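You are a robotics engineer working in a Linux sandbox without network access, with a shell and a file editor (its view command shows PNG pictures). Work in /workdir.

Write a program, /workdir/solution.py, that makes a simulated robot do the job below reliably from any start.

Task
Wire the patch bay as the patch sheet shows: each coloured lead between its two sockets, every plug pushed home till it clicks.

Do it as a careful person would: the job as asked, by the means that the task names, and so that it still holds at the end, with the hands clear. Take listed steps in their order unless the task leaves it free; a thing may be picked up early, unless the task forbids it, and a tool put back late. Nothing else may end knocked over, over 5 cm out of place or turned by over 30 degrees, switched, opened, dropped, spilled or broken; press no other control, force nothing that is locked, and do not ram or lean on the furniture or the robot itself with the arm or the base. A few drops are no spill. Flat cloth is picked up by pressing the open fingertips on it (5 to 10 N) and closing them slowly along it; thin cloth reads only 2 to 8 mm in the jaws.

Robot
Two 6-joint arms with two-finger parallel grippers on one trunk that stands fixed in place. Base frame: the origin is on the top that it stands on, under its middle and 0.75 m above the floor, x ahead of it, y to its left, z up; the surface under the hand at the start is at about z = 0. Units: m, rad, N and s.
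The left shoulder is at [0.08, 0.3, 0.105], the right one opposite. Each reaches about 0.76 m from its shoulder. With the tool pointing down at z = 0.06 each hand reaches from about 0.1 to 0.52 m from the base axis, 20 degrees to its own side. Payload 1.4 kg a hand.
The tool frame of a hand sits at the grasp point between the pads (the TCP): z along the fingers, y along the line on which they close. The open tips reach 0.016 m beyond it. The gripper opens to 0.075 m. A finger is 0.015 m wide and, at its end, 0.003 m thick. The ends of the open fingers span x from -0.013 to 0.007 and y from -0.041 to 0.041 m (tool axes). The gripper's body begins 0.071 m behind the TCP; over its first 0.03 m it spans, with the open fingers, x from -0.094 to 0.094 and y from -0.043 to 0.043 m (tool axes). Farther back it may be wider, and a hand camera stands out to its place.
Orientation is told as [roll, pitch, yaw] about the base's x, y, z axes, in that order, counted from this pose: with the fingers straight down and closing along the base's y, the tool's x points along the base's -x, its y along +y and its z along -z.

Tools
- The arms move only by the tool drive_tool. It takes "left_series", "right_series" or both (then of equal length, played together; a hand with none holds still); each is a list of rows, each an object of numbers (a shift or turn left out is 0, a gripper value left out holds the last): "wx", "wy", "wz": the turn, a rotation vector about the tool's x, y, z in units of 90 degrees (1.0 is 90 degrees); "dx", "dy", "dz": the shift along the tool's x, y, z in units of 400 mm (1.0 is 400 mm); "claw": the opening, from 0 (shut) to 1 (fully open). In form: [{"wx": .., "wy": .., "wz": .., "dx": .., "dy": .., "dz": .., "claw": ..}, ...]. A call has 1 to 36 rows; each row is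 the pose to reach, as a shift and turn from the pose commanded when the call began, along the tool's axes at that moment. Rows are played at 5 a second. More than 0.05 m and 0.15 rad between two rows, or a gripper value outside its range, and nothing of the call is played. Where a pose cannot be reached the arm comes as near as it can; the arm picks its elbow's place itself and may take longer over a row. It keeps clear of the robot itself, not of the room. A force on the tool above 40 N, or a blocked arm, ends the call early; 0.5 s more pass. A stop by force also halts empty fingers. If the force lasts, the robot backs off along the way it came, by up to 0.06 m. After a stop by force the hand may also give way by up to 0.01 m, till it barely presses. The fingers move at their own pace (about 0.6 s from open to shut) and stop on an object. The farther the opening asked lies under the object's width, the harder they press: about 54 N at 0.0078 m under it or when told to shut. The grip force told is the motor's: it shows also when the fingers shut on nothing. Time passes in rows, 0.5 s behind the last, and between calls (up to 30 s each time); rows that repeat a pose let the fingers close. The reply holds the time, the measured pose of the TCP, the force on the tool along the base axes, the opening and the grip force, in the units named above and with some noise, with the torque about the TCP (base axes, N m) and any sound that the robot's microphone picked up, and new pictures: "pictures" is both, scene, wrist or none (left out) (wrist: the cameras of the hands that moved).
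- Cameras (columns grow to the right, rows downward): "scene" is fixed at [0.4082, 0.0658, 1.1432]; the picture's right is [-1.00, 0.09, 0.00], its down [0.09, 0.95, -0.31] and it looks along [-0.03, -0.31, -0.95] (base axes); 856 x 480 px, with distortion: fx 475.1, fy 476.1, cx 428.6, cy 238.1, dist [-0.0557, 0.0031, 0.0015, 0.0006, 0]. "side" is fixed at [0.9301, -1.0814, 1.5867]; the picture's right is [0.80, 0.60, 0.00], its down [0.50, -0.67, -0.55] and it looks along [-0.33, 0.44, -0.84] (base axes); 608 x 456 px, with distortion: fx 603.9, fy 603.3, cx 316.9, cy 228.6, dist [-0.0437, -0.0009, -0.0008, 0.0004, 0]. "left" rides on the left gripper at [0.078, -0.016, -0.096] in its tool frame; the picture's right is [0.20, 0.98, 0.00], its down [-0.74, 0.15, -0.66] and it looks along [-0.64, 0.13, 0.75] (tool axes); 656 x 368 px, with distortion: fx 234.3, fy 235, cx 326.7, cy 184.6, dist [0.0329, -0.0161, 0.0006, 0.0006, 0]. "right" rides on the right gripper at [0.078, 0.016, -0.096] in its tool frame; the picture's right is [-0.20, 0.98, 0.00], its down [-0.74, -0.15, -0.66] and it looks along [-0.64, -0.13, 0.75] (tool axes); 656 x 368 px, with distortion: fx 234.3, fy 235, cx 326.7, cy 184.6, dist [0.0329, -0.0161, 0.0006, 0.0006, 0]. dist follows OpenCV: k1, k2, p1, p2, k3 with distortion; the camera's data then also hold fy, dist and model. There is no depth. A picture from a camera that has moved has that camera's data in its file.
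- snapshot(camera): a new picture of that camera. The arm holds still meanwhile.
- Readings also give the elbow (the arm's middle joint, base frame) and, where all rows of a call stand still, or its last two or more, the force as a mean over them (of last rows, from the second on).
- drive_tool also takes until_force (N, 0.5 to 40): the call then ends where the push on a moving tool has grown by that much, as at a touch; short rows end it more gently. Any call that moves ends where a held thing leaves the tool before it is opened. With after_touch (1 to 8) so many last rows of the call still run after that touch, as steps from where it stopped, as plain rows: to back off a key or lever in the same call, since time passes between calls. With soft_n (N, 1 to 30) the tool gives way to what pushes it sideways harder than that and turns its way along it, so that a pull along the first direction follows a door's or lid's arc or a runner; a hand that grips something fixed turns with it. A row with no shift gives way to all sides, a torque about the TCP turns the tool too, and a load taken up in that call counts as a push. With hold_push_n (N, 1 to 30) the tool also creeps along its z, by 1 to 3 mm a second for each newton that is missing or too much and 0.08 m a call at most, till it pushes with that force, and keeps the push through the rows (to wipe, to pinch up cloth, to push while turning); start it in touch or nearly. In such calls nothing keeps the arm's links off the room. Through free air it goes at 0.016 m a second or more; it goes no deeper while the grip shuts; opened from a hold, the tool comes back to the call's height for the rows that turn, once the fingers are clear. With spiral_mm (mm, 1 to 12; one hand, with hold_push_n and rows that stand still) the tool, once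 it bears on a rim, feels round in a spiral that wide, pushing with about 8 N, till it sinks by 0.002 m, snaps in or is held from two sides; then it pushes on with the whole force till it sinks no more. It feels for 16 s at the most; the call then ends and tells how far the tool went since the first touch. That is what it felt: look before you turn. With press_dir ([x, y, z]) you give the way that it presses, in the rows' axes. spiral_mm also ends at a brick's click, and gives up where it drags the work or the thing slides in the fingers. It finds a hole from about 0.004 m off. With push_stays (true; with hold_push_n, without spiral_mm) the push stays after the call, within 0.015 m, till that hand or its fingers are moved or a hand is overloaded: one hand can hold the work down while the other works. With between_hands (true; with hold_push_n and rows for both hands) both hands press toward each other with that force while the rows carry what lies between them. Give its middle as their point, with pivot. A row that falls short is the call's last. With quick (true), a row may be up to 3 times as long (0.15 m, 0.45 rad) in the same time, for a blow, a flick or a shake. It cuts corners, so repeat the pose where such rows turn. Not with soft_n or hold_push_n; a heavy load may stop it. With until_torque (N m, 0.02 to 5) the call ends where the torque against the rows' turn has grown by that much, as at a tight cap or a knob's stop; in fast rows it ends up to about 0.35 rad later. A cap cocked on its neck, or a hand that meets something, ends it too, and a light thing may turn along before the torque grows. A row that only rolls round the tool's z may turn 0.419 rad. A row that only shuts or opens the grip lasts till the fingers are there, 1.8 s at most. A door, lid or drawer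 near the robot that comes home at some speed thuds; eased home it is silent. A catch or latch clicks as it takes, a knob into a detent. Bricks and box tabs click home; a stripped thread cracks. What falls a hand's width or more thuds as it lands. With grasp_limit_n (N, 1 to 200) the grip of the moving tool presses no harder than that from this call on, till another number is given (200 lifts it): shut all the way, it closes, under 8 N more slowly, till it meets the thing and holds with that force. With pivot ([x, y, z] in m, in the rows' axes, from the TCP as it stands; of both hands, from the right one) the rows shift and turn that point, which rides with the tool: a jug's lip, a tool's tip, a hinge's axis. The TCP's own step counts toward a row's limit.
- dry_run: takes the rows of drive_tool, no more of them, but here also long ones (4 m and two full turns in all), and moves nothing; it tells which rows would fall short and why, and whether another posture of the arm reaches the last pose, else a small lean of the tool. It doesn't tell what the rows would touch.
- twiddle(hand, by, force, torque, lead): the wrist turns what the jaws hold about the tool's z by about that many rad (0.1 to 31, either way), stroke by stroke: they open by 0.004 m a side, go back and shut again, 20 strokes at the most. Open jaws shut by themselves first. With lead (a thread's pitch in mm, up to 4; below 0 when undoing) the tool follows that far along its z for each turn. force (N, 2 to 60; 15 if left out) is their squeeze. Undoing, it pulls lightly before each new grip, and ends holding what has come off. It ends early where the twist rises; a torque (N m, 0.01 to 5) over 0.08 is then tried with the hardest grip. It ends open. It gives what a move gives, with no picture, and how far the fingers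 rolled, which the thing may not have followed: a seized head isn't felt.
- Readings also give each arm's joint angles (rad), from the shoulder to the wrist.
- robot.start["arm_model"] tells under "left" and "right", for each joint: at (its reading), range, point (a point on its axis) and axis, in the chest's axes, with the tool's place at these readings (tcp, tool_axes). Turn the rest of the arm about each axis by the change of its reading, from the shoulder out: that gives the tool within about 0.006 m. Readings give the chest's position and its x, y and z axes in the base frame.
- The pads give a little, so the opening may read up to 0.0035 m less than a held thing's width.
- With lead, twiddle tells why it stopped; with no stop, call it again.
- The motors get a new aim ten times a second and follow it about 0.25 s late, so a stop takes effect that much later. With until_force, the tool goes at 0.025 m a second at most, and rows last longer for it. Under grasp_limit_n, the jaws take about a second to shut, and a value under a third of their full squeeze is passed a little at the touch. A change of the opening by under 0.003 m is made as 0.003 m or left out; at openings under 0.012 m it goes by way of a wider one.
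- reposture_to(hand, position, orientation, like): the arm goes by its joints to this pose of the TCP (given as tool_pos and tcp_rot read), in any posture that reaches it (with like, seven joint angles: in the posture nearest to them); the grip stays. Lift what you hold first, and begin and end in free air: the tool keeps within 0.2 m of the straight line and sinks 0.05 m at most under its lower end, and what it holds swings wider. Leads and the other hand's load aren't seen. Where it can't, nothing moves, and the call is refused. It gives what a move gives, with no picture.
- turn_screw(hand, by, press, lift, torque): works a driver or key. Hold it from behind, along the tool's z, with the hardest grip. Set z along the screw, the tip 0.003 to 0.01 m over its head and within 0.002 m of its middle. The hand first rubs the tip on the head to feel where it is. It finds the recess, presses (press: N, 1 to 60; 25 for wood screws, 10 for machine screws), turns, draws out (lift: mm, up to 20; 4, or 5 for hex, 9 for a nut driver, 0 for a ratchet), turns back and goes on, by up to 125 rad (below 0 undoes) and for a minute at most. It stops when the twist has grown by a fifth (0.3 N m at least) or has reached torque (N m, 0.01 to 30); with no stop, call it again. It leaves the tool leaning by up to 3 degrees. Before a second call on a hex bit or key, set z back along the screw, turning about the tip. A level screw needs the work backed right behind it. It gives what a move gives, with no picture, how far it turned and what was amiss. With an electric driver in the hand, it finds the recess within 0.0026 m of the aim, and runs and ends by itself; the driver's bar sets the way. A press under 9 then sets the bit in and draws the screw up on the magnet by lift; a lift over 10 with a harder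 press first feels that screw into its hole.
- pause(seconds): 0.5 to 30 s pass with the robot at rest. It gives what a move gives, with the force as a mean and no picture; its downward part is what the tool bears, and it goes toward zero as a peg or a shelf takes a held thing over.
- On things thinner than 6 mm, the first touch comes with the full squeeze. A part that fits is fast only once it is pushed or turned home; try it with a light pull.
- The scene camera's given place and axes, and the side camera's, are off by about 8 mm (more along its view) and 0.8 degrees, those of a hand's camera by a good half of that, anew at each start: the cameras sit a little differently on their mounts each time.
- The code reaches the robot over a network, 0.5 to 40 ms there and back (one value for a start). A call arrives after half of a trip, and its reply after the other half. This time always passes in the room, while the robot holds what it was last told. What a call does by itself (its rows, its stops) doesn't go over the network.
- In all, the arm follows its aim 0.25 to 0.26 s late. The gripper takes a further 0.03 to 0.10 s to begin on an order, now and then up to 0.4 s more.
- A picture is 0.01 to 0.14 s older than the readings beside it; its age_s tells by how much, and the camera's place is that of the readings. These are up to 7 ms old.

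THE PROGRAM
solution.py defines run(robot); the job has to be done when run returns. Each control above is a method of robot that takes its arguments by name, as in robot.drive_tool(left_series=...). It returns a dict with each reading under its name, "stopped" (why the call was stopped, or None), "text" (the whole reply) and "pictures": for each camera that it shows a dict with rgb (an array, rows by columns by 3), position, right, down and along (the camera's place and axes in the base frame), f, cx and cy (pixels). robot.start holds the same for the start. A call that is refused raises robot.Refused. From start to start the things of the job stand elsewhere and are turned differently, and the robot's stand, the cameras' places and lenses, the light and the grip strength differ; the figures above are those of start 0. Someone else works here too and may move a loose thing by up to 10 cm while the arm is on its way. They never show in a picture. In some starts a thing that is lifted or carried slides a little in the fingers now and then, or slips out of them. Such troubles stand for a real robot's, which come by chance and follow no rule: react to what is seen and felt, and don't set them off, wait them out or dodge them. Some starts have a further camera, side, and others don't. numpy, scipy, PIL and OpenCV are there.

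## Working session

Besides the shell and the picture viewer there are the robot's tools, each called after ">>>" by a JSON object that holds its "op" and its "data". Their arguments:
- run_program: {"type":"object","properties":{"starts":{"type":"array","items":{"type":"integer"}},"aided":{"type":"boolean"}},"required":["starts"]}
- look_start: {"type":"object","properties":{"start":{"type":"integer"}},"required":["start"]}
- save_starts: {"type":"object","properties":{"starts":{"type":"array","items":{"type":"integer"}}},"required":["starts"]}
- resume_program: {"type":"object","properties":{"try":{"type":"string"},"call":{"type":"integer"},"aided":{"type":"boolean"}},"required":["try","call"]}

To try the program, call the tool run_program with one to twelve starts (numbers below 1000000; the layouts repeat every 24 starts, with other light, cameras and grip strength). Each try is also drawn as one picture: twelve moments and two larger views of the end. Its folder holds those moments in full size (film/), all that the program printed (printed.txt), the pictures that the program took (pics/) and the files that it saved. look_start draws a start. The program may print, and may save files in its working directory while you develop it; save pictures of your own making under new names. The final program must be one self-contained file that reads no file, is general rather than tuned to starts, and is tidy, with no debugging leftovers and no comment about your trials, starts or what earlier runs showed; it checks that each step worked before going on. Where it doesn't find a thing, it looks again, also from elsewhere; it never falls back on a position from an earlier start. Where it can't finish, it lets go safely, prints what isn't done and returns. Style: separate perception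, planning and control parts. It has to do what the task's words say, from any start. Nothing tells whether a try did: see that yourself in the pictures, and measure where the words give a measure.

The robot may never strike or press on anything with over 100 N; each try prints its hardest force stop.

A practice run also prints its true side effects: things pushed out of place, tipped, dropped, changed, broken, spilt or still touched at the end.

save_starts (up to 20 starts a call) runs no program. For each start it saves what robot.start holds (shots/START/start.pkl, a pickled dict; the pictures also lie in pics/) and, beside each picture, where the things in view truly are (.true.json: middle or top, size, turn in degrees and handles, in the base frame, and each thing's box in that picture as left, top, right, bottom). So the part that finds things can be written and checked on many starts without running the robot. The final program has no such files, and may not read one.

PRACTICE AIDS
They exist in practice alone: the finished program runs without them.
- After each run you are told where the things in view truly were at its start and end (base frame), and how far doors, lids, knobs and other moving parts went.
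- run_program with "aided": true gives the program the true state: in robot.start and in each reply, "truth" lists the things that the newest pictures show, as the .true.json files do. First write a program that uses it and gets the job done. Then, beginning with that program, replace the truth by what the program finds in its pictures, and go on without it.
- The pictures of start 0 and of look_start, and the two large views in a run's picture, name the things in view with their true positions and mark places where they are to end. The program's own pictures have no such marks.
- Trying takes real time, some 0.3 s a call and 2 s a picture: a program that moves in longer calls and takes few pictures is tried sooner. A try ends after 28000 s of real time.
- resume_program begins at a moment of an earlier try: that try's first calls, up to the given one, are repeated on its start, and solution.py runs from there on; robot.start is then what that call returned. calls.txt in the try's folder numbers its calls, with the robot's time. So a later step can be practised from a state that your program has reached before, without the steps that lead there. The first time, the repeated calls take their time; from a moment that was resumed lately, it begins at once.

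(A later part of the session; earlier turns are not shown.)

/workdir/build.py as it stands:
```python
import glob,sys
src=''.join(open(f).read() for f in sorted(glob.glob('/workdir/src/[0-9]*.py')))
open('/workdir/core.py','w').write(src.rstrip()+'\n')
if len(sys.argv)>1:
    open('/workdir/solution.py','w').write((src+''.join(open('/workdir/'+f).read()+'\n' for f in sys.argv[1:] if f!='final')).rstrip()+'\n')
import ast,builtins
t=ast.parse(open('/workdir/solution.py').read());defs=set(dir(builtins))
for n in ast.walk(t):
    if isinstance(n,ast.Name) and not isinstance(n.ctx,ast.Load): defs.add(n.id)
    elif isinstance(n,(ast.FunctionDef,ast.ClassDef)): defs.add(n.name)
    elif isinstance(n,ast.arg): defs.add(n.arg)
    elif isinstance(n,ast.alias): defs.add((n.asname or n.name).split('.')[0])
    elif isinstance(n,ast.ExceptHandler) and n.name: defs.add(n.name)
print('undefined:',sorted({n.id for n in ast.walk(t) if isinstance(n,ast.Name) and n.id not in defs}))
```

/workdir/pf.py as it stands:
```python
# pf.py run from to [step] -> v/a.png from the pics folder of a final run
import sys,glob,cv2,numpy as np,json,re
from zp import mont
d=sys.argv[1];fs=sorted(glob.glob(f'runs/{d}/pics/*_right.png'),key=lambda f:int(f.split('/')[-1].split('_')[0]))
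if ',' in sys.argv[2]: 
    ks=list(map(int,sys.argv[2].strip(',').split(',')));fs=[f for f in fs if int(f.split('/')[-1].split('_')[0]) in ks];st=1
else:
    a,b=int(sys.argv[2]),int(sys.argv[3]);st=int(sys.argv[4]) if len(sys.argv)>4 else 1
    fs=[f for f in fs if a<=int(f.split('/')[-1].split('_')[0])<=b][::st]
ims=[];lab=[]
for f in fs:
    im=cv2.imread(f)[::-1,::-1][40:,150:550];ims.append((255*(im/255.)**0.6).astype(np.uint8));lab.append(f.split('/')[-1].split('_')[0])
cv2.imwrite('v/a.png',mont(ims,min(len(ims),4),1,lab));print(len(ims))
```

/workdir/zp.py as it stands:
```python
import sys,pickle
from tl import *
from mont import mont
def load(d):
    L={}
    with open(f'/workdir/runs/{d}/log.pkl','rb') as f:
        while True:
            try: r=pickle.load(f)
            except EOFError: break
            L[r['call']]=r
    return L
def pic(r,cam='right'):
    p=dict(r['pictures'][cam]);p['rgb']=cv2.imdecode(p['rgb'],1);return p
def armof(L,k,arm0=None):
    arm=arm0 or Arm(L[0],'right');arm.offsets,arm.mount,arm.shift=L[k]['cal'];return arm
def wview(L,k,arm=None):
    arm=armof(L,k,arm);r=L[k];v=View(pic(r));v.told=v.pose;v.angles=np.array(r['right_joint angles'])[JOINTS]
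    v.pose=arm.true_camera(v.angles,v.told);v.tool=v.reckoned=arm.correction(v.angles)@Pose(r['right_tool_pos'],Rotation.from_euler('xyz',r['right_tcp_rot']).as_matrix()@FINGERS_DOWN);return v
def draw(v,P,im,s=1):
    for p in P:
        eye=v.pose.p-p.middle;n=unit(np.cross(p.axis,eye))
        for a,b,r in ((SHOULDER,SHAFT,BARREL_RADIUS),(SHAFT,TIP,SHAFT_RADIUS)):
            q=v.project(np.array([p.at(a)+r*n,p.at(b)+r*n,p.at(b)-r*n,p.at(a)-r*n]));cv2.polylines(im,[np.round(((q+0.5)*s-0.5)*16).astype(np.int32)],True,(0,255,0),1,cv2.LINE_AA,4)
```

```bash
cd /workdir && python3 build.py final && cmp solution.py final_064_untested.py && diff final_062.py solution.py
```

```text
undefined: []
237,241c237,238
< def survey_sockets(view, bay):
<     """Numbers and pixels of the sockets in a view whose pose may be off by centimetres."""
<     seen, score = find_plate(view, bay, 0.04, [-3, 0, 3])
<     told = view.pose
<     view.pose = bay @ seen.inverse() @ told
---
> def settle_on_sockets(view, bay):
>     """Move the view's pose till the sockets show where they belong. Gives their numbers and pixels."""
247a245,258
>     return numbers, pixels
> 
> 
> def survey_sockets(view, bay):
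>     """Numbers and pixels of the sockets in a view whose pose may be off by centimetres.
> 
>     The sockets also fit a column to either side, so the plate's outline has to tell these matches apart.
>     """
>     told, matches = view.pose, []
>     seen, _ = find_plate(view, bay, 0.06, range(-6, 7, 3))
>     for columns in (-1, 0, 1):
>         view.pose = bay @ Pose(columns * (SOCKETS[1] - SOCKETS[0])) @ seen.inverse() @ told
>         sighting = settle_on_sockets(view, bay)
>         matches.append((find_plate(view, bay, 0.003, [0])[1], sighting))
249c260,261
<     return (numbers, pixels) if score > 0.2 and len(numbers) >= 5 else None
---
>     _, (rival, _), (score, sighting) = sorted(matches, key=lambda match: match[0])
>     return sighting if score > max(0.25, rival + 0.05) and len(sighting[0]) >= 5 else None
794a807
>         arm.adjust(self.values[:15])
1492c1505
<         """Look at the sockets from several sides. Gives the bay's true pose."""
---
>         """Look at the sockets from several sides, starting afresh where the views disagree. Gives the bay's true pose."""
1501c1514,1515
<                 calibration.fit()
---
>                 if calibration.fit().max() > 3:
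>                     calibration = Calibration(hand.arm, seen)
```

>>> {"op": "run_program", "data": {"starts": [9612,9613,9614,9615,9616,9617,9618,9619,9620,9621,9622,9623]}}

```text
start 9612: the program ran to its end; ended at 725 s after 442 calls; force stops 0; side effects: none; picture: runs/065_start9612/film.png
truly, at the start (base frame, m): purple patch lead middle [0.389, -0.561, 0.004]; purple jack plug middle [0.31, -0.624, 0.007], turned 115.0 degrees; purple jack plug middle [0.289, -0.581, 0.007], turned 115.0 degrees; yellow patch lead middle [0.324, -0.503, 0.004]; yellow jack plug middle [0.222, -0.513, 0.007], turned 82.0 degrees; yellow jack plug middle [0.229, -0.465, 0.007], turned 82.0 degrees; white patch lead middle [0.278, -0.114, 0.005]; white jack plug middle [0.179, -0.09, 0.007], turned 64.0 degrees; white jack plug middle [0.2, -0.047, 0.007], turned 63.0 degrees; blue patch lead middle [0.387, 0.049, 0.004]; blue jack plug middle [0.291, 0.015, 0.007], turned 95.0 degrees; blue jack plug middle [0.286, 0.062, 0.007], turned 96.0 degrees; orange patch lead middle [0.322, 0.191, 0.004]; orange jack plug middle [0.248, 0.12, 0.007], turned 121.0 degrees; orange jack plug middle [0.224, 0.161, 0.007], turned 121.0 degrees; burnt valve middle [0.2, 0.48, 0.044], turned 90.0 degrees
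truly, at the end (base frame, m): purple patch lead middle [0.301, -0.21, 0.151]; purple jack plug middle [0.271, -0.226, 0.054], turned 48.0 degrees; purple jack plug middle [0.309, -0.183, 0.054], turned 53.0 degrees; yellow patch lead middle [0.299, -0.384, 0.151]; yellow jack plug middle [0.271, -0.397, 0.054], turned 35.0 degrees; yellow jack plug middle [0.309, -0.355, 0.054], turned 35.0 degrees; white patch lead middle [0.301, -0.202, 0.15]; white jack plug middle [0.271, -0.183, 0.054], turned 22.0 degrees; white jack plug middle [0.309, -0.225, 0.054], turned 49.0 degrees; blue patch lead middle [0.302, -0.353, 0.145]; blue jack plug middle [0.271, -0.312, 0.054], turned 48.0 degrees; blue jack plug middle [0.309, -0.397, 0.054], turned 33.0 degrees; orange patch lead middle [0.296, -0.265, 0.152]; orange jack plug middle [0.271, -0.269, 0.054], turned 62.0 degrees; orange jack plug middle [0.309, -0.268, 0.055], turned 46.0 degrees; burnt valve middle [0.2, 0.48, 0.044], turned 90.0 degrees
Done: every plug is home in its socket.

start 9613: the program ran to its end; ended at 666 s after 414 calls; force stops 0; side effects: none; picture: runs/065_start9613/film.png
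truly, at the start (base frame, m): purple patch lead middle [0.441, -0.583, 0.003]; purple jack plug middle [0.349, -0.626, 0.007], turned 102.0 degrees; purple jack plug middle [0.339, -0.58, 0.007], turned 102.0 degrees; yellow patch lead middle [0.441, -0.509, 0.004]; yellow jack plug middle [0.342, -0.532, 0.007], turned 90.0 degrees; yellow jack plug middle [0.342, -0.484, 0.007], turned 90.0 degrees; white patch lead middle [0.336, -0.089, 0.004]; white jack plug middle [0.234, -0.087, 0.007], turned 75.0 degrees; white jack plug middle [0.246, -0.041, 0.007], turned 75.0 degrees; blue patch lead middle [0.458, -0.006, 0.002]; blue jack plug middle [0.357, -0.009, 0.007], turned 78.0 degrees; blue jack plug middle [0.367, 0.038, 0.007], turned 78.0 degrees; orange patch lead middle [0.419, 0.208, 0.004]; orange jack plug middle [0.345, 0.138, 0.007], turned 120.0 degrees; orange jack plug middle [0.321, 0.18, 0.007], turned 120.0 degrees; patch sheet middle [0.08, -0.577, 0.107], turned 99.0 degrees
truly, at the end (base frame, m): purple patch lead middle [0.3, -0.21, 0.151]; purple jack plug middle [0.271, -0.226, 0.054], turned 41.0 degrees; purple jack plug middle [0.309, -0.183, 0.054], turned 51.0 degrees; yellow patch lead middle [0.3, -0.383, 0.151]; yellow jack plug middle [0.271, -0.398, 0.054], turned 33.0 degrees; yellow jack plug middle [0.309, -0.355, 0.054], turned 43.0 degrees; white patch lead middle [0.3, -0.202, 0.15]; white jack plug middle [0.271, -0.183, 0.054], turned 18.0 degrees; white jack plug middle [0.309, -0.225, 0.054], turned 48.0 degrees; blue patch lead middle [0.3, -0.353, 0.146]; blue jack plug middle [0.271, -0.312, 0.054], turned 42.0 degrees; blue jack plug middle [0.309, -0.397, 0.054], turned 29.0 degrees; orange patch lead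 middle [0.296, -0.265, 0.151]; orange jack plug middle [0.271, -0.269, 0.054], turned 68.0 degrees; orange jack plug middle [0.309, -0.268, 0.054], turned 53.0 degrees; burnt valve middle [0.2, 0.48, 0.044], turned 90.0 degrees
Done: every plug is home in its socket.

start 9614: the program ran to its end; ended at 679 s after 436 calls; force stops 0; side effects: none; picture: runs/065_start9614/film.png
truly, at the start (base frame, m): purple patch lead middle [0.381, -0.605, 0.004]; purple jack plug middle [0.281, -0.621, 0.007], turned 86.0 degrees; purple jack plug middle [0.284, -0.573, 0.007], turned 86.0 degrees; yellow patch lead middle [0.344, -0.487, 0.004]; yellow jack plug middle [0.247, -0.517, 0.007], turned 94.0 degrees; yellow jack plug middle [0.244, -0.469, 0.007], turned 94.0 degrees; white patch lead middle [0.252, -0.039, 0.004]; white jack plug middle [0.177, -0.108, 0.007], turned 118.0 degrees; white jack plug middle [0.153, -0.066, 0.007], turned 120.0 degrees; blue patch lead middle [0.473, 0.001, 0.0]; blue jack plug middle [0.372, 0.015, 0.007], turned 68.0 degrees; blue jack plug middle [0.39, 0.06, 0.007], turned 69.0 degrees; orange patch lead middle [0.365, 0.013, 0.004]; orange jack plug middle [0.269, -0.026, 0.007], turned 99.0 degrees; orange jack plug middle [0.264, 0.026, 0.007], turned 97.0 degrees; patch sheet middle [0.027, -0.557, 0.107], turned 118.0 degrees
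truly, at the end (base frame, m): purple patch lead middle [0.301, -0.211, 0.151]; purple jack plug middle [0.271, -0.226, 0.054], turned 50.0 degrees; purple jack plug middle [0.309, -0.183, 0.054], turned 51.0 degrees; yellow patch lead middle [0.299, -0.383, 0.151]; yellow jack plug middle [0.271, -0.397, 0.054], turned 31.0 degrees; yellow jack plug middle [0.309, -0.355, 0.054], turned 33.0 degrees; white patch lead middle [0.3, -0.202, 0.15]; white jack plug middle [0.271, -0.183, 0.054], turned 21.0 degrees; white jack plug middle [0.309, -0.225, 0.054], turned 54.0 degrees; blue patch lead middle [0.299, -0.355, 0.148]; blue jack plug middle [0.271, -0.311, 0.054], turned 35.0 degrees; blue jack plug middle [0.309, -0.397, 0.054], turned 1.0 degrees; orange patch lead middle [0.296, -0.304, 0.128]; orange jack plug middle [0.271, -0.268, 0.054], turned 65.0 degrees; orange jack plug middle [0.309, -0.268, 0.054], turned 40.0 degrees; thumb nut middle [0.248, 0.604, 0.134], turned 90.0 degrees
Done: every plug is home in its socket.

start 9615: the program ran to its end; ended at 744 s after 453 calls; force stops 0; side effects: none; picture: runs/065_start9615/film.png
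truly, at the start (base frame, m): purple patch lead middle [0.344, -0.578, 0.004]; purple jack plug middle [0.253, -0.623, 0.007], turned 103.0 degrees; purple jack plug middle [0.242, -0.577, 0.007], turned 103.0 degrees; yellow patch lead middle [0.402, -0.459, 0.004]; yellow jack plug middle [0.321, -0.52, 0.007], turned 114.0 degrees; yellow jack plug middle [0.302, -0.476, 0.007], turned 114.0 degrees; white patch lead middle [0.256, -0.131, 0.005]; white jack plug middle [0.152, -0.132, 0.007], turned 67.0 degrees; white jack plug middle [0.171, -0.088, 0.007], turned 67.0 degrees; blue patch lead middle [0.403, 0.038, 0.004]; blue jack plug middle [0.312, -0.007, 0.007], turned 102.0 degrees; blue jack plug middle [0.301, 0.04, 0.007], turned 102.0 degrees; orange patch lead middle [0.279, 0.079, 0.004]; orange jack plug middle [0.176, 0.084, 0.007], turned 70.0 degrees; orange jack plug middle [0.193, 0.129, 0.007], turned 70.0 degrees; burnt valve middle [0.2, 0.48, 0.044], turned 90.0 degrees
truly, at the end (base frame, m): purple patch lead middle [0.304, -0.212, 0.15]; purple jack plug middle [0.271, -0.226, 0.054], turned 40.0 degrees; purple jack plug middle [0.309, -0.183, 0.054], turned 43.0 degrees; yellow patch lead middle [0.3, -0.384, 0.151]; yellow jack plug middle [0.271, -0.397, 0.054], turned 37.0 degrees; yellow jack plug middle [0.309, -0.355, 0.054], turned 31.0 degrees; white patch lead middle [0.318, -0.201, 0.141]; white jack plug middle [0.271, -0.183, 0.054], turned 14.0 degrees; white jack plug middle [0.309, -0.225, 0.054], turned 41.0 degrees; blue patch lead middle [0.299, -0.353, 0.146]; blue jack plug middle [0.271, -0.311, 0.054], turned 33.0 degrees; orange patch lead middle [0.303, -0.259, 0.149]; orange jack plug middle [0.271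, -0.269, 0.054], turned 70.0 degrees; orange jack plug middle [0.309, -0.268, 0.054], turned 47.0 degrees; burnt valve middle [0.2, 0.48, 0.044], turned 90.0 degrees; valve holder middle [0.2, 0.48, 0.012], turned 90.0 degrees
Done: every plug is home in its socket.

start 9616: the program ran to its end; ended at 773 s after 463 calls; force stops 0; side effects: none; picture: runs/065_start9616/film.png
truly, at the start (base frame, m): purple patch lead middle [0.373, -0.605, 0.004]; purple jack plug middle [0.273, -0.625, 0.007], turned 88.0 degrees; purple jack plug middle [0.275, -0.577, 0.007], turned 88.0 degrees; yellow patch lead middle [0.379, -0.496, 0.004]; yellow jack plug middle [0.283, -0.529, 0.007], turned 96.0 degrees; yellow jack plug middle [0.278, -0.481, 0.007], turned 96.0 degrees; white patch lead middle [0.246, -0.063, 0.004]; white jack plug middle [0.16, -0.118, 0.007], turned 109.0 degrees; white jack plug middle [0.145, -0.073, 0.007], turned 109.0 degrees; blue patch lead middle [0.343, 0.044, 0.006]; blue jack plug middle [0.246, 0.015, 0.007], turned 93.0 degrees; blue jack plug middle [0.243, 0.064, 0.007], turned 90.0 degrees; orange patch lead middle [0.278, 0.096, 0.004]; orange jack plug middle [0.179, 0.123, 0.007], turned 62.0 degrees; orange jack plug middle [0.203, 0.165, 0.007], turned 61.0 degrees; burnt valve middle [0.2, 0.48, 0.044], turned 90.0 degrees
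truly, at the end (base frame, m): purple patch lead middle [0.3, -0.209, 0.151]; purple jack plug middle [0.271, -0.226, 0.054], turned 45.0 degrees; purple jack plug middle [0.309, -0.183, 0.054], turned 45.0 degrees; yellow patch lead middle [0.301, -0.382, 0.148]; yellow jack plug middle [0.271, -0.397, 0.054], turned 20.0 degrees; yellow jack plug middle [0.309, -0.354, 0.054], turned 20.0 degrees; white patch lead middle [0.3, -0.202, 0.15]; white jack plug middle [0.271, -0.183, 0.054], turned 23.0 degrees; white jack plug middle [0.309, -0.225, 0.054], turned 56.0 degrees; blue patch lead middle [0.3, -0.359, 0.143]; blue jack plug middle [0.271, -0.311, 0.054], turned 52.0 degrees; blue jack plug middle [0.309, -0.397, 0.054], turned 33.0 degrees; orange patch lead middle [0.297, -0.267, 0.152]; orange jack plug middle [0.271, -0.269, 0.054], turned 59.0 degrees; orange jack plug middle [0.309, -0.268, 0.054], turned 38.0 degrees; burnt valve middle [0.2, 0.48, 0.044], turned 90.0 degrees
Done: every plug is home in its socket.

start 9617: the program ran to its end; ended at 676 s after 429 calls; force stops 0; side effects: none; picture: runs/065_start9617/film.png
truly, at the start (base frame, m): purple patch lead middle [0.407, -0.618, 0.004]; purple jack plug middle [0.307, -0.633, 0.007], turned 85.0 degrees; purple jack plug middle [0.311, -0.585, 0.007], turned 85.0 degrees; yellow patch lead middle [0.441, -0.481, 0.003]; yellow jack plug middle [0.354, -0.533, 0.007], turned 107.0 degrees; yellow jack plug middle [0.34, -0.487, 0.007], turned 107.0 degrees; white patch lead middle [0.307, -0.069, 0.004]; white jack plug middle [0.211, -0.105, 0.007], turned 98.0 degrees; white jack plug middle [0.205, -0.058, 0.007], turned 98.0 degrees; blue patch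 lead middle [0.292, 0.015, 0.004]; blue jack plug middle [0.196, -0.019, 0.007], turned 95.0 degrees; blue jack plug middle [0.192, 0.029, 0.007], turned 95.0 degrees; orange patch lead middle [0.285, 0.137, 0.004]; orange jack plug middle [0.186, 0.113, 0.007], turned 90.0 degrees; orange jack plug middle [0.185, 0.161, 0.007], turned 90.0 degrees; patch sheet middle [0.094, -0.56, 0.107], turned 86.0 degrees
truly, at the end (base frame, m): purple patch lead middle [0.3, -0.21, 0.151]; purple jack plug middle [0.271, -0.226, 0.054], turned 43.0 degrees; purple jack plug middle [0.309, -0.183, 0.054], turned 50.0 degrees; yellow patch lead middle [0.298, -0.382, 0.152]; yellow jack plug middle [0.271, -0.398, 0.054], turned 40.0 degrees; yellow jack plug middle [0.309, -0.354, 0.054], turned 31.0 degrees; white patch lead middle [0.301, -0.202, 0.15]; white jack plug middle [0.271, -0.183, 0.055], turned 18.0 degrees; white jack plug middle [0.309, -0.225, 0.054], turned 55.0 degrees; blue patch lead middle [0.301, -0.352, 0.145]; blue jack plug middle [0.271, -0.312, 0.054], turned 43.0 degrees; blue jack plug middle [0.309, -0.397, 0.054], turned 31.0 degrees; orange patch lead middle [0.296, -0.264, 0.151]; orange jack plug middle [0.271, -0.269, 0.054], turned 65.0 degrees; orange jack plug middle [0.309, -0.268, 0.054], turned 50.0 degrees; burnt valve middle [0.2, 0.48, 0.044], turned 90.0 degrees
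Done: every plug is home in its socket.

start 9618: the program ran to its end; ended at 750 s after 448 calls; force stops 0; side effects: none; picture: runs/065_start9618/film.png
truly, at the start (base frame, m): purple patch lead middle [0.451, -0.66, 0.002]; purple jack plug middle [0.358, -0.619, 0.007], turned 53.0 degrees; purple jack plug middle [0.386, -0.581, 0.007], turned 53.0 degrees; yellow patch lead middle [0.394, -0.541, 0.004]; yellow jack plug middle [0.291, -0.542, 0.007], turned 74.0 degrees; yellow jack plug middle [0.304, -0.496, 0.007], turned 74.0 degrees; white patch lead middle [0.248, -0.048, 0.004]; white jack plug middle [0.167, -0.099, 0.007], turned 119.0 degrees; white jack plug middle [0.144, -0.057, 0.007], turned 119.0 degrees; blue patch lead middle [0.36, 0.058, 0.004]; blue jack plug middle [0.285, -0.011, 0.007], turned 118.0 degrees; blue jack plug middle [0.262, 0.031, 0.007], turned 118.0 degrees; orange patch lead middle [0.424, 0.169, 0.004]; orange jack plug middle [0.326, 0.141, 0.007], turned 92.0 degrees; orange jack plug middle [0.324, 0.189, 0.007], turned 92.0 degrees; burnt valve middle [0.2, 0.48, 0.044], turned 90.0 degrees
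truly, at the end (base frame, m): purple patch lead middle [0.301, -0.208, 0.151]; purple jack plug middle [0.271, -0.226, 0.054], turned 45.0 degrees; purple jack plug middle [0.309, -0.182, 0.054], turned 53.0 degrees; yellow patch lead middle [0.306, -0.375, 0.146]; yellow jack plug middle [0.271, -0.397, 0.054], turned 37.0 degrees; yellow jack plug middle [0.309, -0.354, 0.054], turned 33.0 degrees; white patch lead middle [0.278, -0.233, 0.123]; white jack plug middle [0.271, -0.183, 0.054], turned 37.0 degrees; white jack plug middle [0.309, -0.225, 0.054], turned 54.0 degrees; blue patch lead middle [0.295, -0.361, 0.147]; blue jack plug middle [0.271, -0.312, 0.054], turned 31.0 degrees; blue jack plug middle [0.309, -0.397, 0.054], turned 24.0 degrees; orange patch lead middle [0.298, -0.264, 0.151]; orange jack plug middle [0.271, -0.269, 0.054], turned 60.0 degrees; orange jack plug middle [0.309, -0.268, 0.054], turned 36.0 degrees; burnt valve middle [0.2, 0.48, 0.044], turned 90.0 degrees
Done: every plug is home in its socket.

start 9619: the program ran to its end; ended at 766 s after 474 calls; force stops 0; side effects: none; picture: runs/065_start9619/film.png
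truly, at the start (base frame, m): purple patch lead middle [0.33, -0.591, 0.004]; purple jack plug middle [0.233, -0.615, 0.007], turned 93.0 degrees; purple jack plug middle [0.23, -0.567, 0.007], turned 93.0 degrees; yellow patch lead middle [0.413, -0.507, 0.004]; yellow jack plug middle [0.323, -0.554, 0.007], turned 104.0 degrees; yellow jack plug middle [0.311, -0.507, 0.007], turned 104.0 degrees; white patch lead middle [0.266, -0.058, 0.006]; white jack plug middle [0.198, -0.138, 0.007], turned 128.0 degrees; white jack plug middle [0.174, -0.099, 0.007], turned 128.0 degrees; blue patch lead middle [0.241, -0.01, 0.006]; blue jack plug middle [0.142, -0.014, 0.007], turned 79.0 degrees; blue jack plug middle [0.143, 0.021, 0.007], turned 84.0 degrees; orange patch lead middle [0.434, 0.179, 0.004]; orange jack plug middle [0.335, 0.153, 0.007], turned 91.0 degrees; orange jack plug middle [0.334, 0.201, 0.007], turned 91.0 degrees; burnt valve middle [0.2, 0.48, 0.044], turned 90.0 degrees
truly, at the end (base frame, m): purple patch lead middle [0.295, -0.211, 0.152]; purple jack plug middle [0.271, -0.226, 0.054], turned 50.0 degrees; purple jack plug middle [0.309, -0.183, 0.054], turned 51.0 degrees; yellow patch lead middle [0.297, -0.371, 0.141]; yellow jack plug middle [0.271, -0.398, 0.054], turned 39.0 degrees; yellow jack plug middle [0.309, -0.355, 0.054], turned 34.0 degrees; white patch lead middle [0.301, -0.201, 0.149]; white jack plug middle [0.271, -0.183, 0.054], turned 26.0 degrees; white jack plug middle [0.309, -0.225, 0.054], turned 53.0 degrees; blue patch lead middle [0.289, -0.363, 0.146]; blue jack plug middle [0.271, -0.311, 0.054], turned 31.0 degrees; blue jack plug middle [0.309, -0.397, 0.054], turned -21.0 degrees; orange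 patch lead middle [0.299, -0.267, 0.151]; orange jack plug middle [0.271, -0.269, 0.054], turned 69.0 degrees; orange jack plug middle [0.309, -0.268, 0.054], turned 9.0 degrees; burnt valve middle [0.2, 0.48, 0.044], turned 90.0 degrees
Done: every plug is home in its socket.

start 9620: the program ran to its end; ended at 850 s after 515 calls; force stops 0; side effects: none; picture: runs/065_start9620/film.png
truly, at the start (base frame, m): purple patch lead middle [0.329, -0.637, 0.004]; purple jack plug middle [0.227, -0.626, 0.007], turned 70.0 degrees; purple jack plug middle [0.244, -0.581, 0.007], turned 70.0 degrees; yellow patch lead middle [0.404, -0.515, 0.004]; yellow jack plug middle [0.302, -0.523, 0.007], turned 81.0 degrees; yellow jack plug middle [0.31, -0.475, 0.007], turned 81.0 degrees; white patch lead middle [0.25, -0.058, 0.004]; white jack plug middle [0.161, -0.108, 0.007], turned 106.0 degrees; white jack plug middle [0.148, -0.062, 0.007], turned 106.0 degrees; blue patch lead middle [0.377, -0.021, 0.004]; blue jack plug middle [0.278, 0.004, 0.007], turned 62.0 degrees; blue jack plug middle [0.301, 0.046, 0.007], turned 62.0 degrees; orange patch lead middle [0.262, 0.164, 0.004]; orange jack plug middle [0.165, 0.133, 0.007], turned 94.0 degrees; orange jack plug middle [0.162, 0.181, 0.007], turned 94.0 degrees; valve holder middle [0.2, 0.48, 0.012], turned 90.0 degrees
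truly, at the end (base frame, m): purple patch lead middle [0.301, -0.209, 0.151]; purple jack plug middle [0.271, -0.226, 0.054], turned 51.0 degrees; purple jack plug middle [0.309, -0.183, 0.054], turned 50.0 degrees; yellow patch lead middle [0.298, -0.383, 0.151]; yellow jack plug middle [0.271, -0.397, 0.054], turned 39.0 degrees; yellow jack plug middle [0.309, -0.354, 0.054], turned 30.0 degrees; white patch lead middle [0.301, -0.202, 0.15]; white jack plug middle [0.271, -0.183, 0.054], turned 18.0 degrees; white jack plug middle [0.309, -0.225, 0.054], turned 50.0 degrees; blue patch lead middle [0.301, -0.351, 0.146]; blue jack plug middle [0.271, -0.312, 0.054], turned 40.0 degrees; blue jack plug middle [0.309, -0.397, 0.054], turned 32.0 degrees; orange patch lead middle [0.296, -0.263, 0.151]; orange jack plug middle [0.271, -0.269, 0.054], turned 68.0 degrees; orange jack plug middle [0.309, -0.268, 0.054], turned 52.0 degrees; burnt valve middle [0.2, 0.48, 0.044], turned 90.0 degrees
Setback: the orange lead was not found on the table
Done: every plug is home in its socket.

start 9621: the program ran to its end; ended at 716 s after 432 calls; force stops 0; side effects: none; picture: runs/065_start9621/film.png
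truly, at the start (base frame, m): purple patch lead middle [0.387, -0.593, 0.004]; purple jack plug middle [0.29, -0.624, 0.007], turned 94.0 degrees; purple jack plug middle [0.287, -0.576, 0.007], turned 95.0 degrees; yellow patch lead middle [0.317, -0.522, 0.004]; yellow jack plug middle [0.216, -0.508, 0.007], turned 69.0 degrees; yellow jack plug middle [0.233, -0.463, 0.007], turned 69.0 degrees; white patch lead middle [0.276, -0.091, 0.004]; white jack plug middle [0.174, -0.099, 0.007], turned 81.0 degrees; white jack plug middle [0.181, -0.052, 0.007], turned 81.0 degrees; blue patch lead middle [0.39, 0.046, 0.004]; blue jack plug middle [0.29, 0.024, 0.007], turned 89.0 degrees; blue jack plug middle [0.291, 0.072, 0.007], turned 89.0 degrees; orange patch lead middle [0.339, 0.129, 0.004]; orange jack plug middle [0.24, 0.153, 0.007], turned 63.0 degrees; orange jack plug middle [0.262, 0.196, 0.007], turned 63.0 degrees; valve holder middle [0.2, 0.48, 0.012], turned 90.0 degrees
truly, at the end (base frame, m): purple patch lead middle [0.302, -0.211, 0.15]; purple jack plug middle [0.271, -0.226, 0.054], turned 43.0 degrees; purple jack plug middle [0.309, -0.183, 0.054], turned 45.0 degrees; yellow patch lead middle [0.299, -0.383, 0.151]; yellow jack plug middle [0.271, -0.398, 0.054], turned 32.0 degrees; yellow jack plug middle [0.309, -0.355, 0.054], turned 29.0 degrees; white patch lead middle [0.302, -0.203, 0.149]; white jack plug middle [0.271, -0.183, 0.054], turned 19.0 degrees; white jack plug middle [0.309, -0.225, 0.054], turned 44.0 degrees; blue patch lead middle [0.298, -0.359, 0.146]; blue jack plug middle [0.271, -0.312, 0.054], turned 34.0 degrees; blue jack plug middle [0.309, -0.397, 0.054], turned 25.0 degrees; orange patch lead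 middle [0.296, -0.263, 0.151]; orange jack plug middle [0.271, -0.269, 0.054], turned 67.0 degrees; orange jack plug middle [0.309, -0.268, 0.054], turned 51.0 degrees; valve holder middle [0.2, 0.48, 0.012], turned 90.0 degrees
Done: every plug is home in its socket.

start 9622: the program ran to its end; ended at 832 s after 502 calls; force stops 7, the hardest at 51 N; side effects: none; picture: runs/065_start9622/film.png
truly, at the start (base frame, m): purple patch lead middle [0.398, -0.573, 0.004]; purple jack plug middle [0.312, -0.628, 0.007], turned 109.0 degrees; purple jack plug middle [0.296, -0.583, 0.007], turned 109.0 degrees; yellow patch lead middle [0.451, -0.466, 0.003]; yellow jack plug middle [0.369, -0.526, 0.007], turned 113.0 degrees; yellow jack plug middle [0.351, -0.482, 0.007], turned 113.0 degrees; white patch lead middle [0.266, -0.122, 0.004]; white jack plug middle [0.176, -0.172, 0.007], turned 101.0 degrees; white jack plug middle [0.166, -0.125, 0.007], turned 101.0 degrees; blue patch lead middle [0.258, 0.056, 0.004]; blue jack plug middle [0.181, 0.003, 0.007], turned 123.0 degrees; blue jack plug middle [0.155, 0.044, 0.007], turned 123.0 degrees; orange patch lead middle [0.387, 0.116, 0.004]; orange jack plug middle [0.289, 0.088, 0.007], turned 93.0 degrees; orange jack plug middle [0.287, 0.136, 0.007], turned 93.0 degrees; burnt valve middle [0.2, 0.48, 0.044], turned 90.0 degrees
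truly, at the end (base frame, m): purple patch lead middle [0.302, -0.21, 0.15]; purple jack plug middle [0.271, -0.226, 0.054], turned 46.0 degrees; purple jack plug middle [0.309, -0.183, 0.054], turned 52.0 degrees; yellow patch lead middle [0.287, -0.39, 0.136]; yellow jack plug middle [0.23, -0.378, 0.036], turned 64.0 degrees; yellow jack plug middle [0.309, -0.355, 0.054], turned 66.0 degrees; white patch lead middle [0.301, -0.209, 0.156]; white jack plug middle [0.271, -0.183, 0.065], turned 24.0 degrees; white jack plug middle [0.309, -0.226, 0.054], turned 48.0 degrees; blue patch lead middle [0.276, -0.369, 0.107]; blue jack plug middle [0.271, -0.312, 0.066], turned 23.0 degrees; blue jack plug middle [0.309, -0.397, 0.054], turned 17.0 degrees; orange patch lead middle [0.295, -0.265, 0.152]; orange jack plug middle [0.271, -0.269, 0.054], turned 62.0 degrees; orange jack plug middle [0.309, -0.268, 0.054], turned 51.0 degrees; amplifier leaflet middle [0.006, 0.66, 0.133], turned 90.0 degrees
Setback: the yellow plug would not go into its socket
Setback: the yellow plug could not be taken out of its socket
Setback: the yellow plug could not be taken out of its socket
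Setback: the yellow plug could not be taken out of its socket
Setback: the yellow plug slipped from the fingers
Setback: the yellow plug slipped from the fingers
Not done: the leads that aren't home are yellow, blue, white.

start 9623: the program ran to its end; ended at 693 s after 427 calls; force stops 0; side effects: none; picture: runs/065_start9623/film.png
truly, at the start (base frame, m): purple patch lead middle [0.399, -0.621, 0.008]; purple jack plug middle [0.311, -0.651, 0.009], turned -61.0 degrees; purple jack plug middle [0.301, -0.621, 0.007], turned -100.0 degrees; yellow patch lead middle [0.357, -0.523, 0.004]; yellow jack plug middle [0.256, -0.532, 0.007], turned 83.0 degrees; yellow jack plug middle [0.262, -0.486, 0.007], turned 82.0 degrees; white patch lead middle [0.261, -0.093, 0.004]; white jack plug middle [0.165, -0.128, 0.007], turned 97.0 degrees; white jack plug middle [0.159, -0.081, 0.007], turned 97.0 degrees; blue patch lead middle [0.278, -0.011, 0.004]; blue jack plug middle [0.176, -0.022, 0.007], turned 82.0 degrees; blue jack plug middle [0.183, 0.025, 0.007], turned 82.0 degrees; orange patch lead middle [0.426, 0.225, 0.004]; orange jack plug middle [0.352, 0.155, 0.007], turned 120.0 degrees; orange jack plug middle [0.328, 0.197, 0.007], turned 120.0 degrees; burnt valve middle [0.2, 0.48, 0.044], turned 90.0 degrees
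truly, at the end (base frame, m): purple patch lead middle [0.296, -0.203, 0.152]; purple jack plug middle [0.309, -0.182, 0.054], turned -134.0 degrees; purple jack plug middle [0.271, -0.226, 0.054], turned -142.0 degrees; yellow patch lead middle [0.299, -0.385, 0.151]; yellow jack plug middle [0.271, -0.398, 0.054], turned 25.0 degrees; yellow jack plug middle [0.309, -0.355, 0.054], turned 19.0 degrees; white patch lead middle [0.296, -0.208, 0.151]; white jack plug middle [0.271, -0.183, 0.054], turned 16.0 degrees; white jack plug middle [0.309, -0.225, 0.054], turned 49.0 degrees; blue patch lead middle [0.302, -0.352, 0.146]; blue jack plug middle [0.271, -0.312, 0.054], turned 36.0 degrees; orange patch lead middle [0.297, -0.265, 0.151]; orange jack plug middle [0.271, -0.269, 0.054], turned 63.0 degrees; orange jack plug middle [0.309, -0.268, 0.054], turned 45.0 degrees; burnt valve middle [0.2, 0.48, 0.044], turned 90.0 degrees; thumb nut middle [0.248, 0.604, 0.134], turned 90.0 degrees
Done: every plug is home in its socket.
```

```bash
cd /workdir; cp solution.py final_065.py; grep -v "drive_tool *$" runs/065_start9622/calls.txt | cut -c1-200 | head -40; ls runs/065_start9622/pics/*_right.png | sed 's/.*\///; s/_right.png//' | sort -n | awk '$1>=330' | tr '\n' ' '; python3 pf.py 065_start9622 375 440 2
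```

```text
3 2.3 s snapshot
10 15.8 s snapshot
11 16.8 s snapshot
97 172.9 s snapshot
150 259.9 s snapshot
203 345.0 s snapshot
253 423.8 s snapshot
330 336 337 338 344 345 346 352 355 356 368 369 379 384 385 386 394 398 403 404 409 413 423 428 429 430 437 441 448 453 454 458 461 462 465 466 473 474 477 478 482 489 490 493 494 497 498 509 510 513 514 517 518 527 529 531 533 534 538 539 547 549 551 8
```

View /workdir/v/a.png

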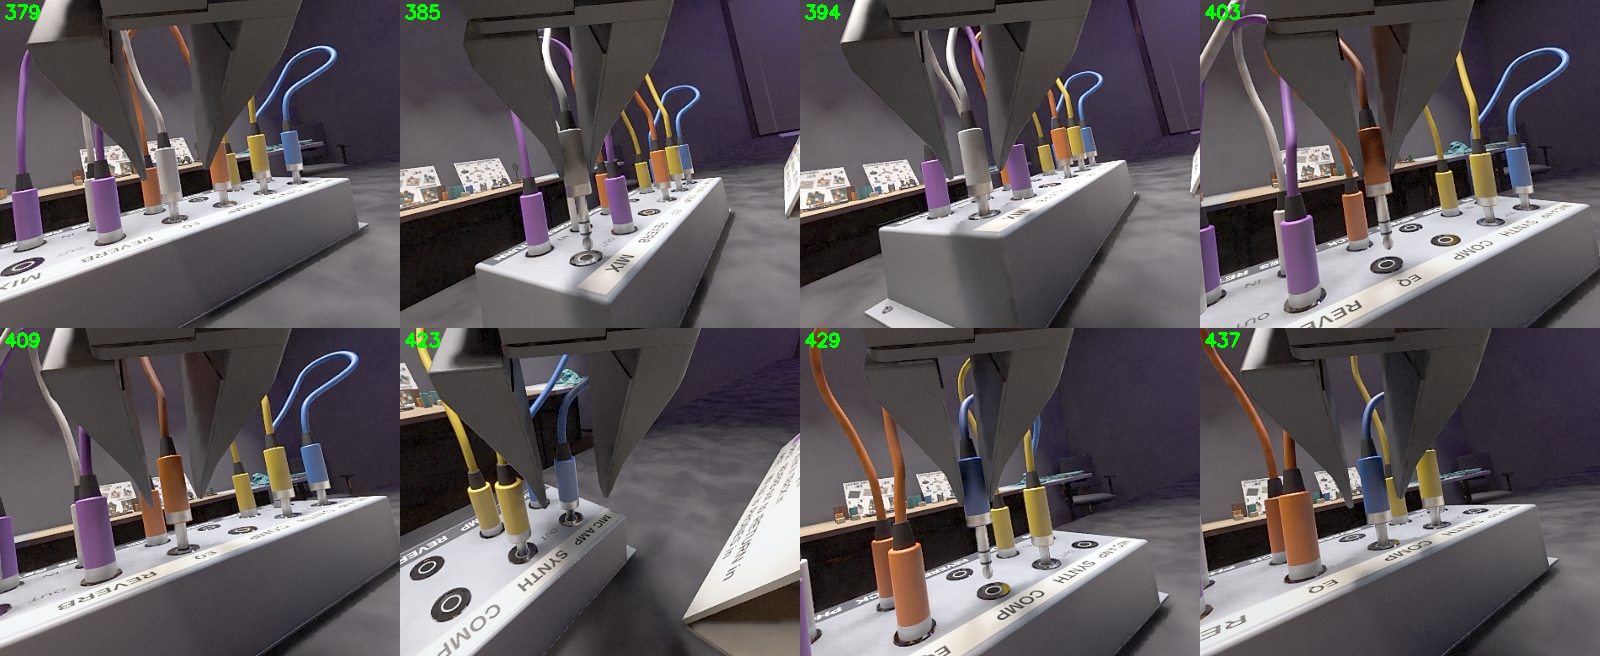

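```bash
cd /workdir && python3 pf.py 065_start9622 441,448,453,454,458,461,462,465,466,473,474,477,482,489,493,497,509,513,527,531
```

```text
20
```

View /workdir/v/a.png

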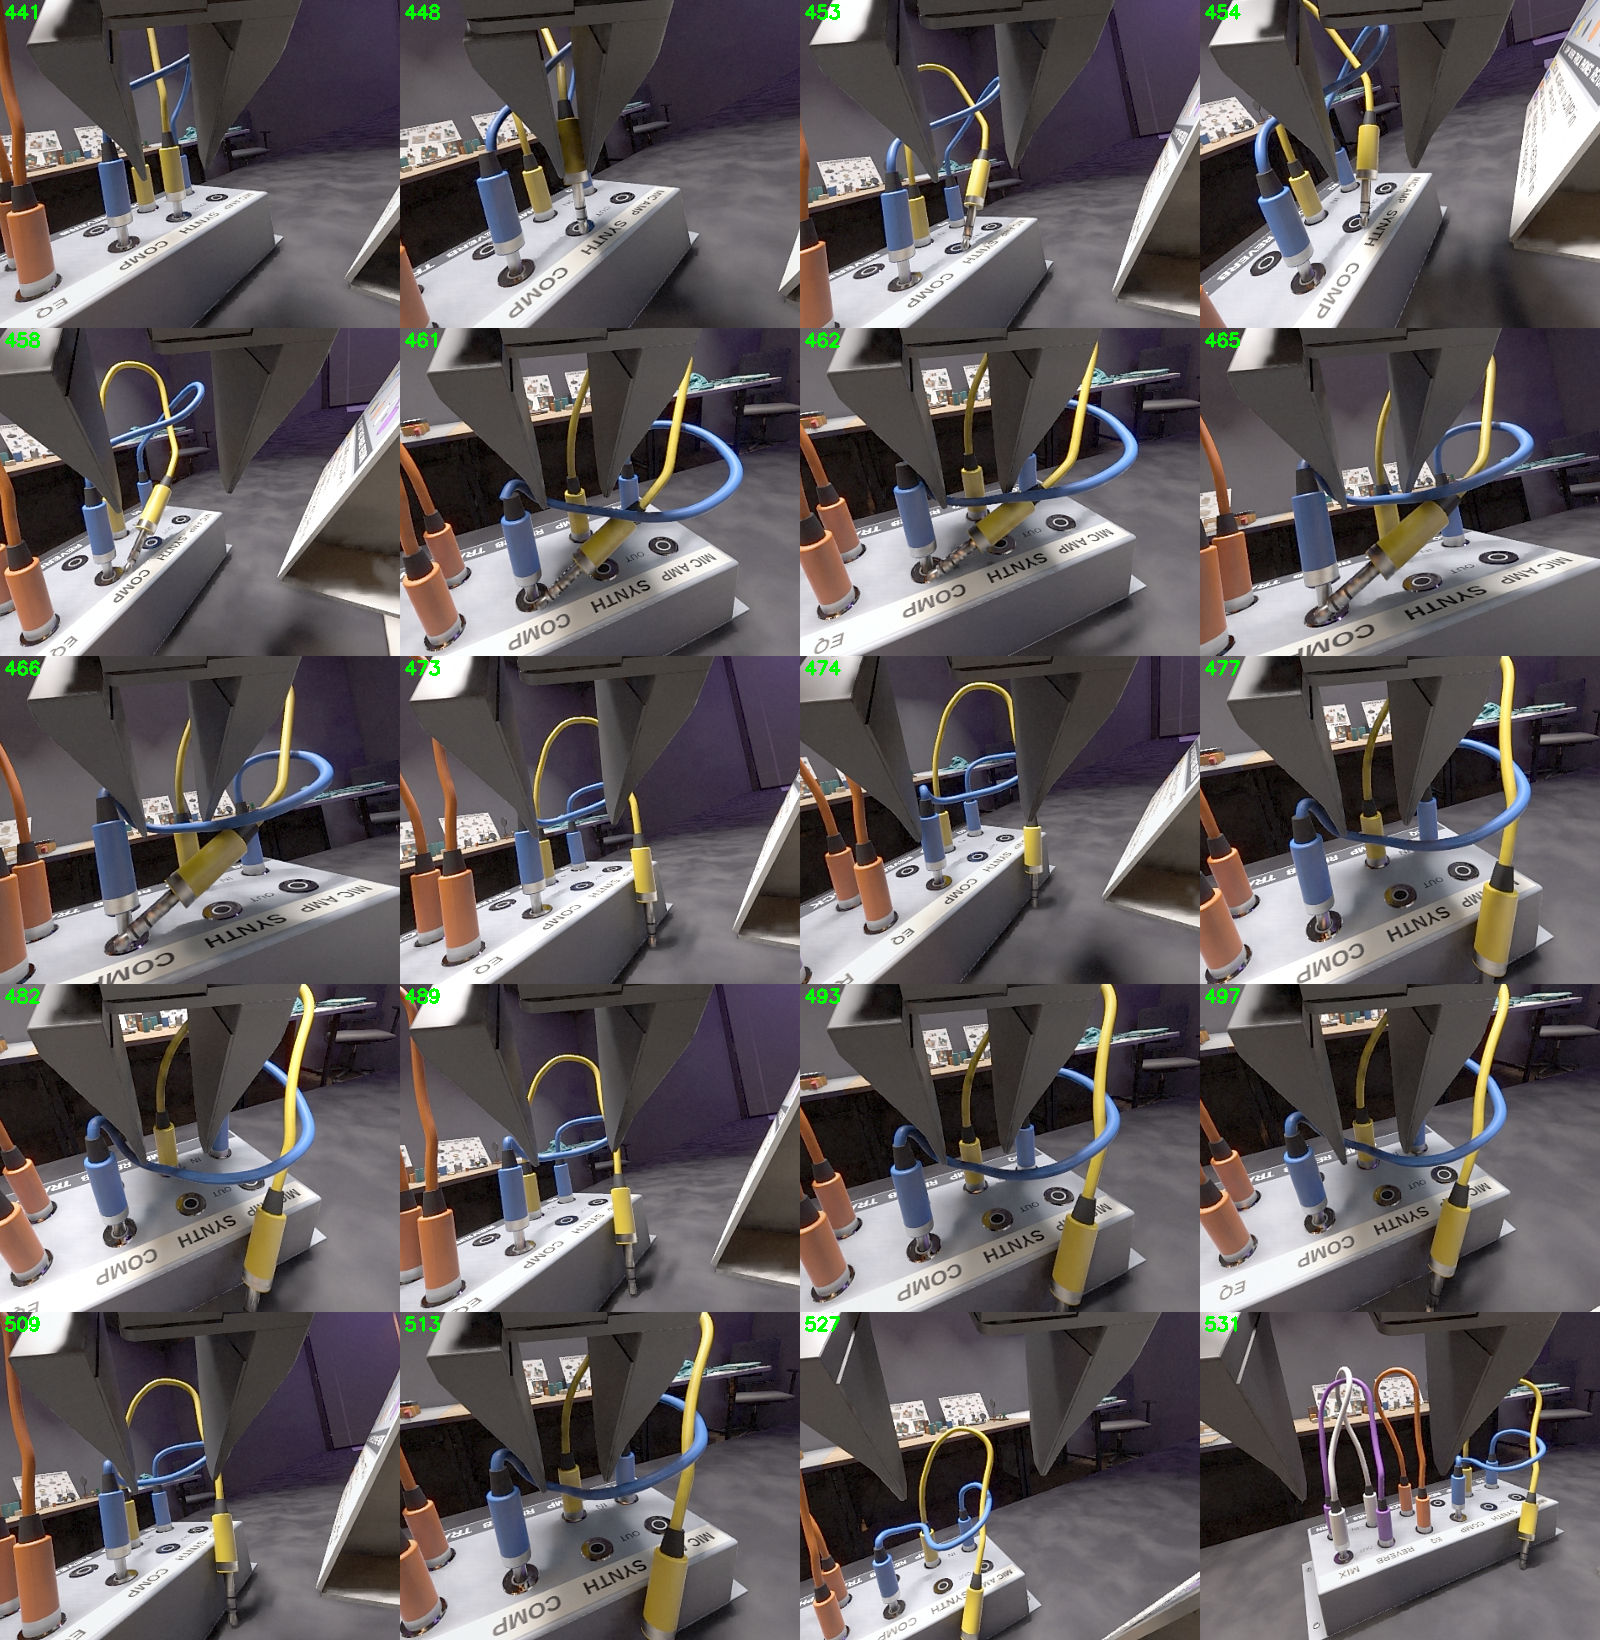

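View /workdir/runs/065_start9622/film.png

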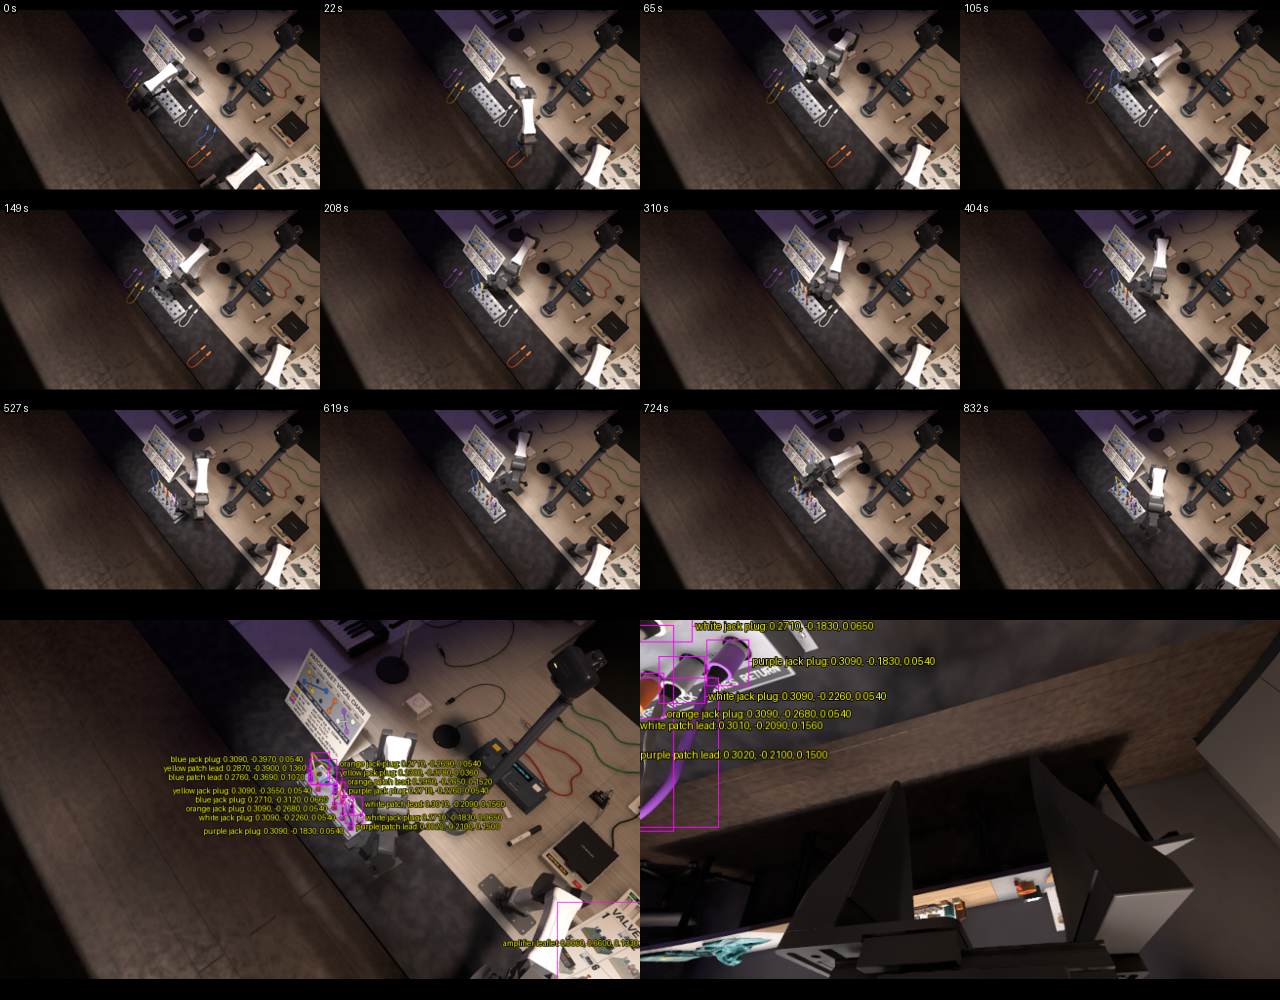

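```bash
cd /workdir && ls runs/065_start9622/pics/*_right.png | sed 's/.*\///; s/_right.png//' | sort -n | awk '$1<=200' | tr '\n' ' '; python3 pf.py 065_start9622 25 175 3
```

```text
000 004 005 006 008 009 015 017 024 027 029 032 035 038 041 044 047 050 053 054 056 057 064 065 066 072 074 082 087 093 094 095 096 104 108 109 110 122 124 128 129 132 134 135 137 138 139 145 146 148 153 154 155 156 158 159 166 170 182 184 190 193 194 197 198 199 200 17
```

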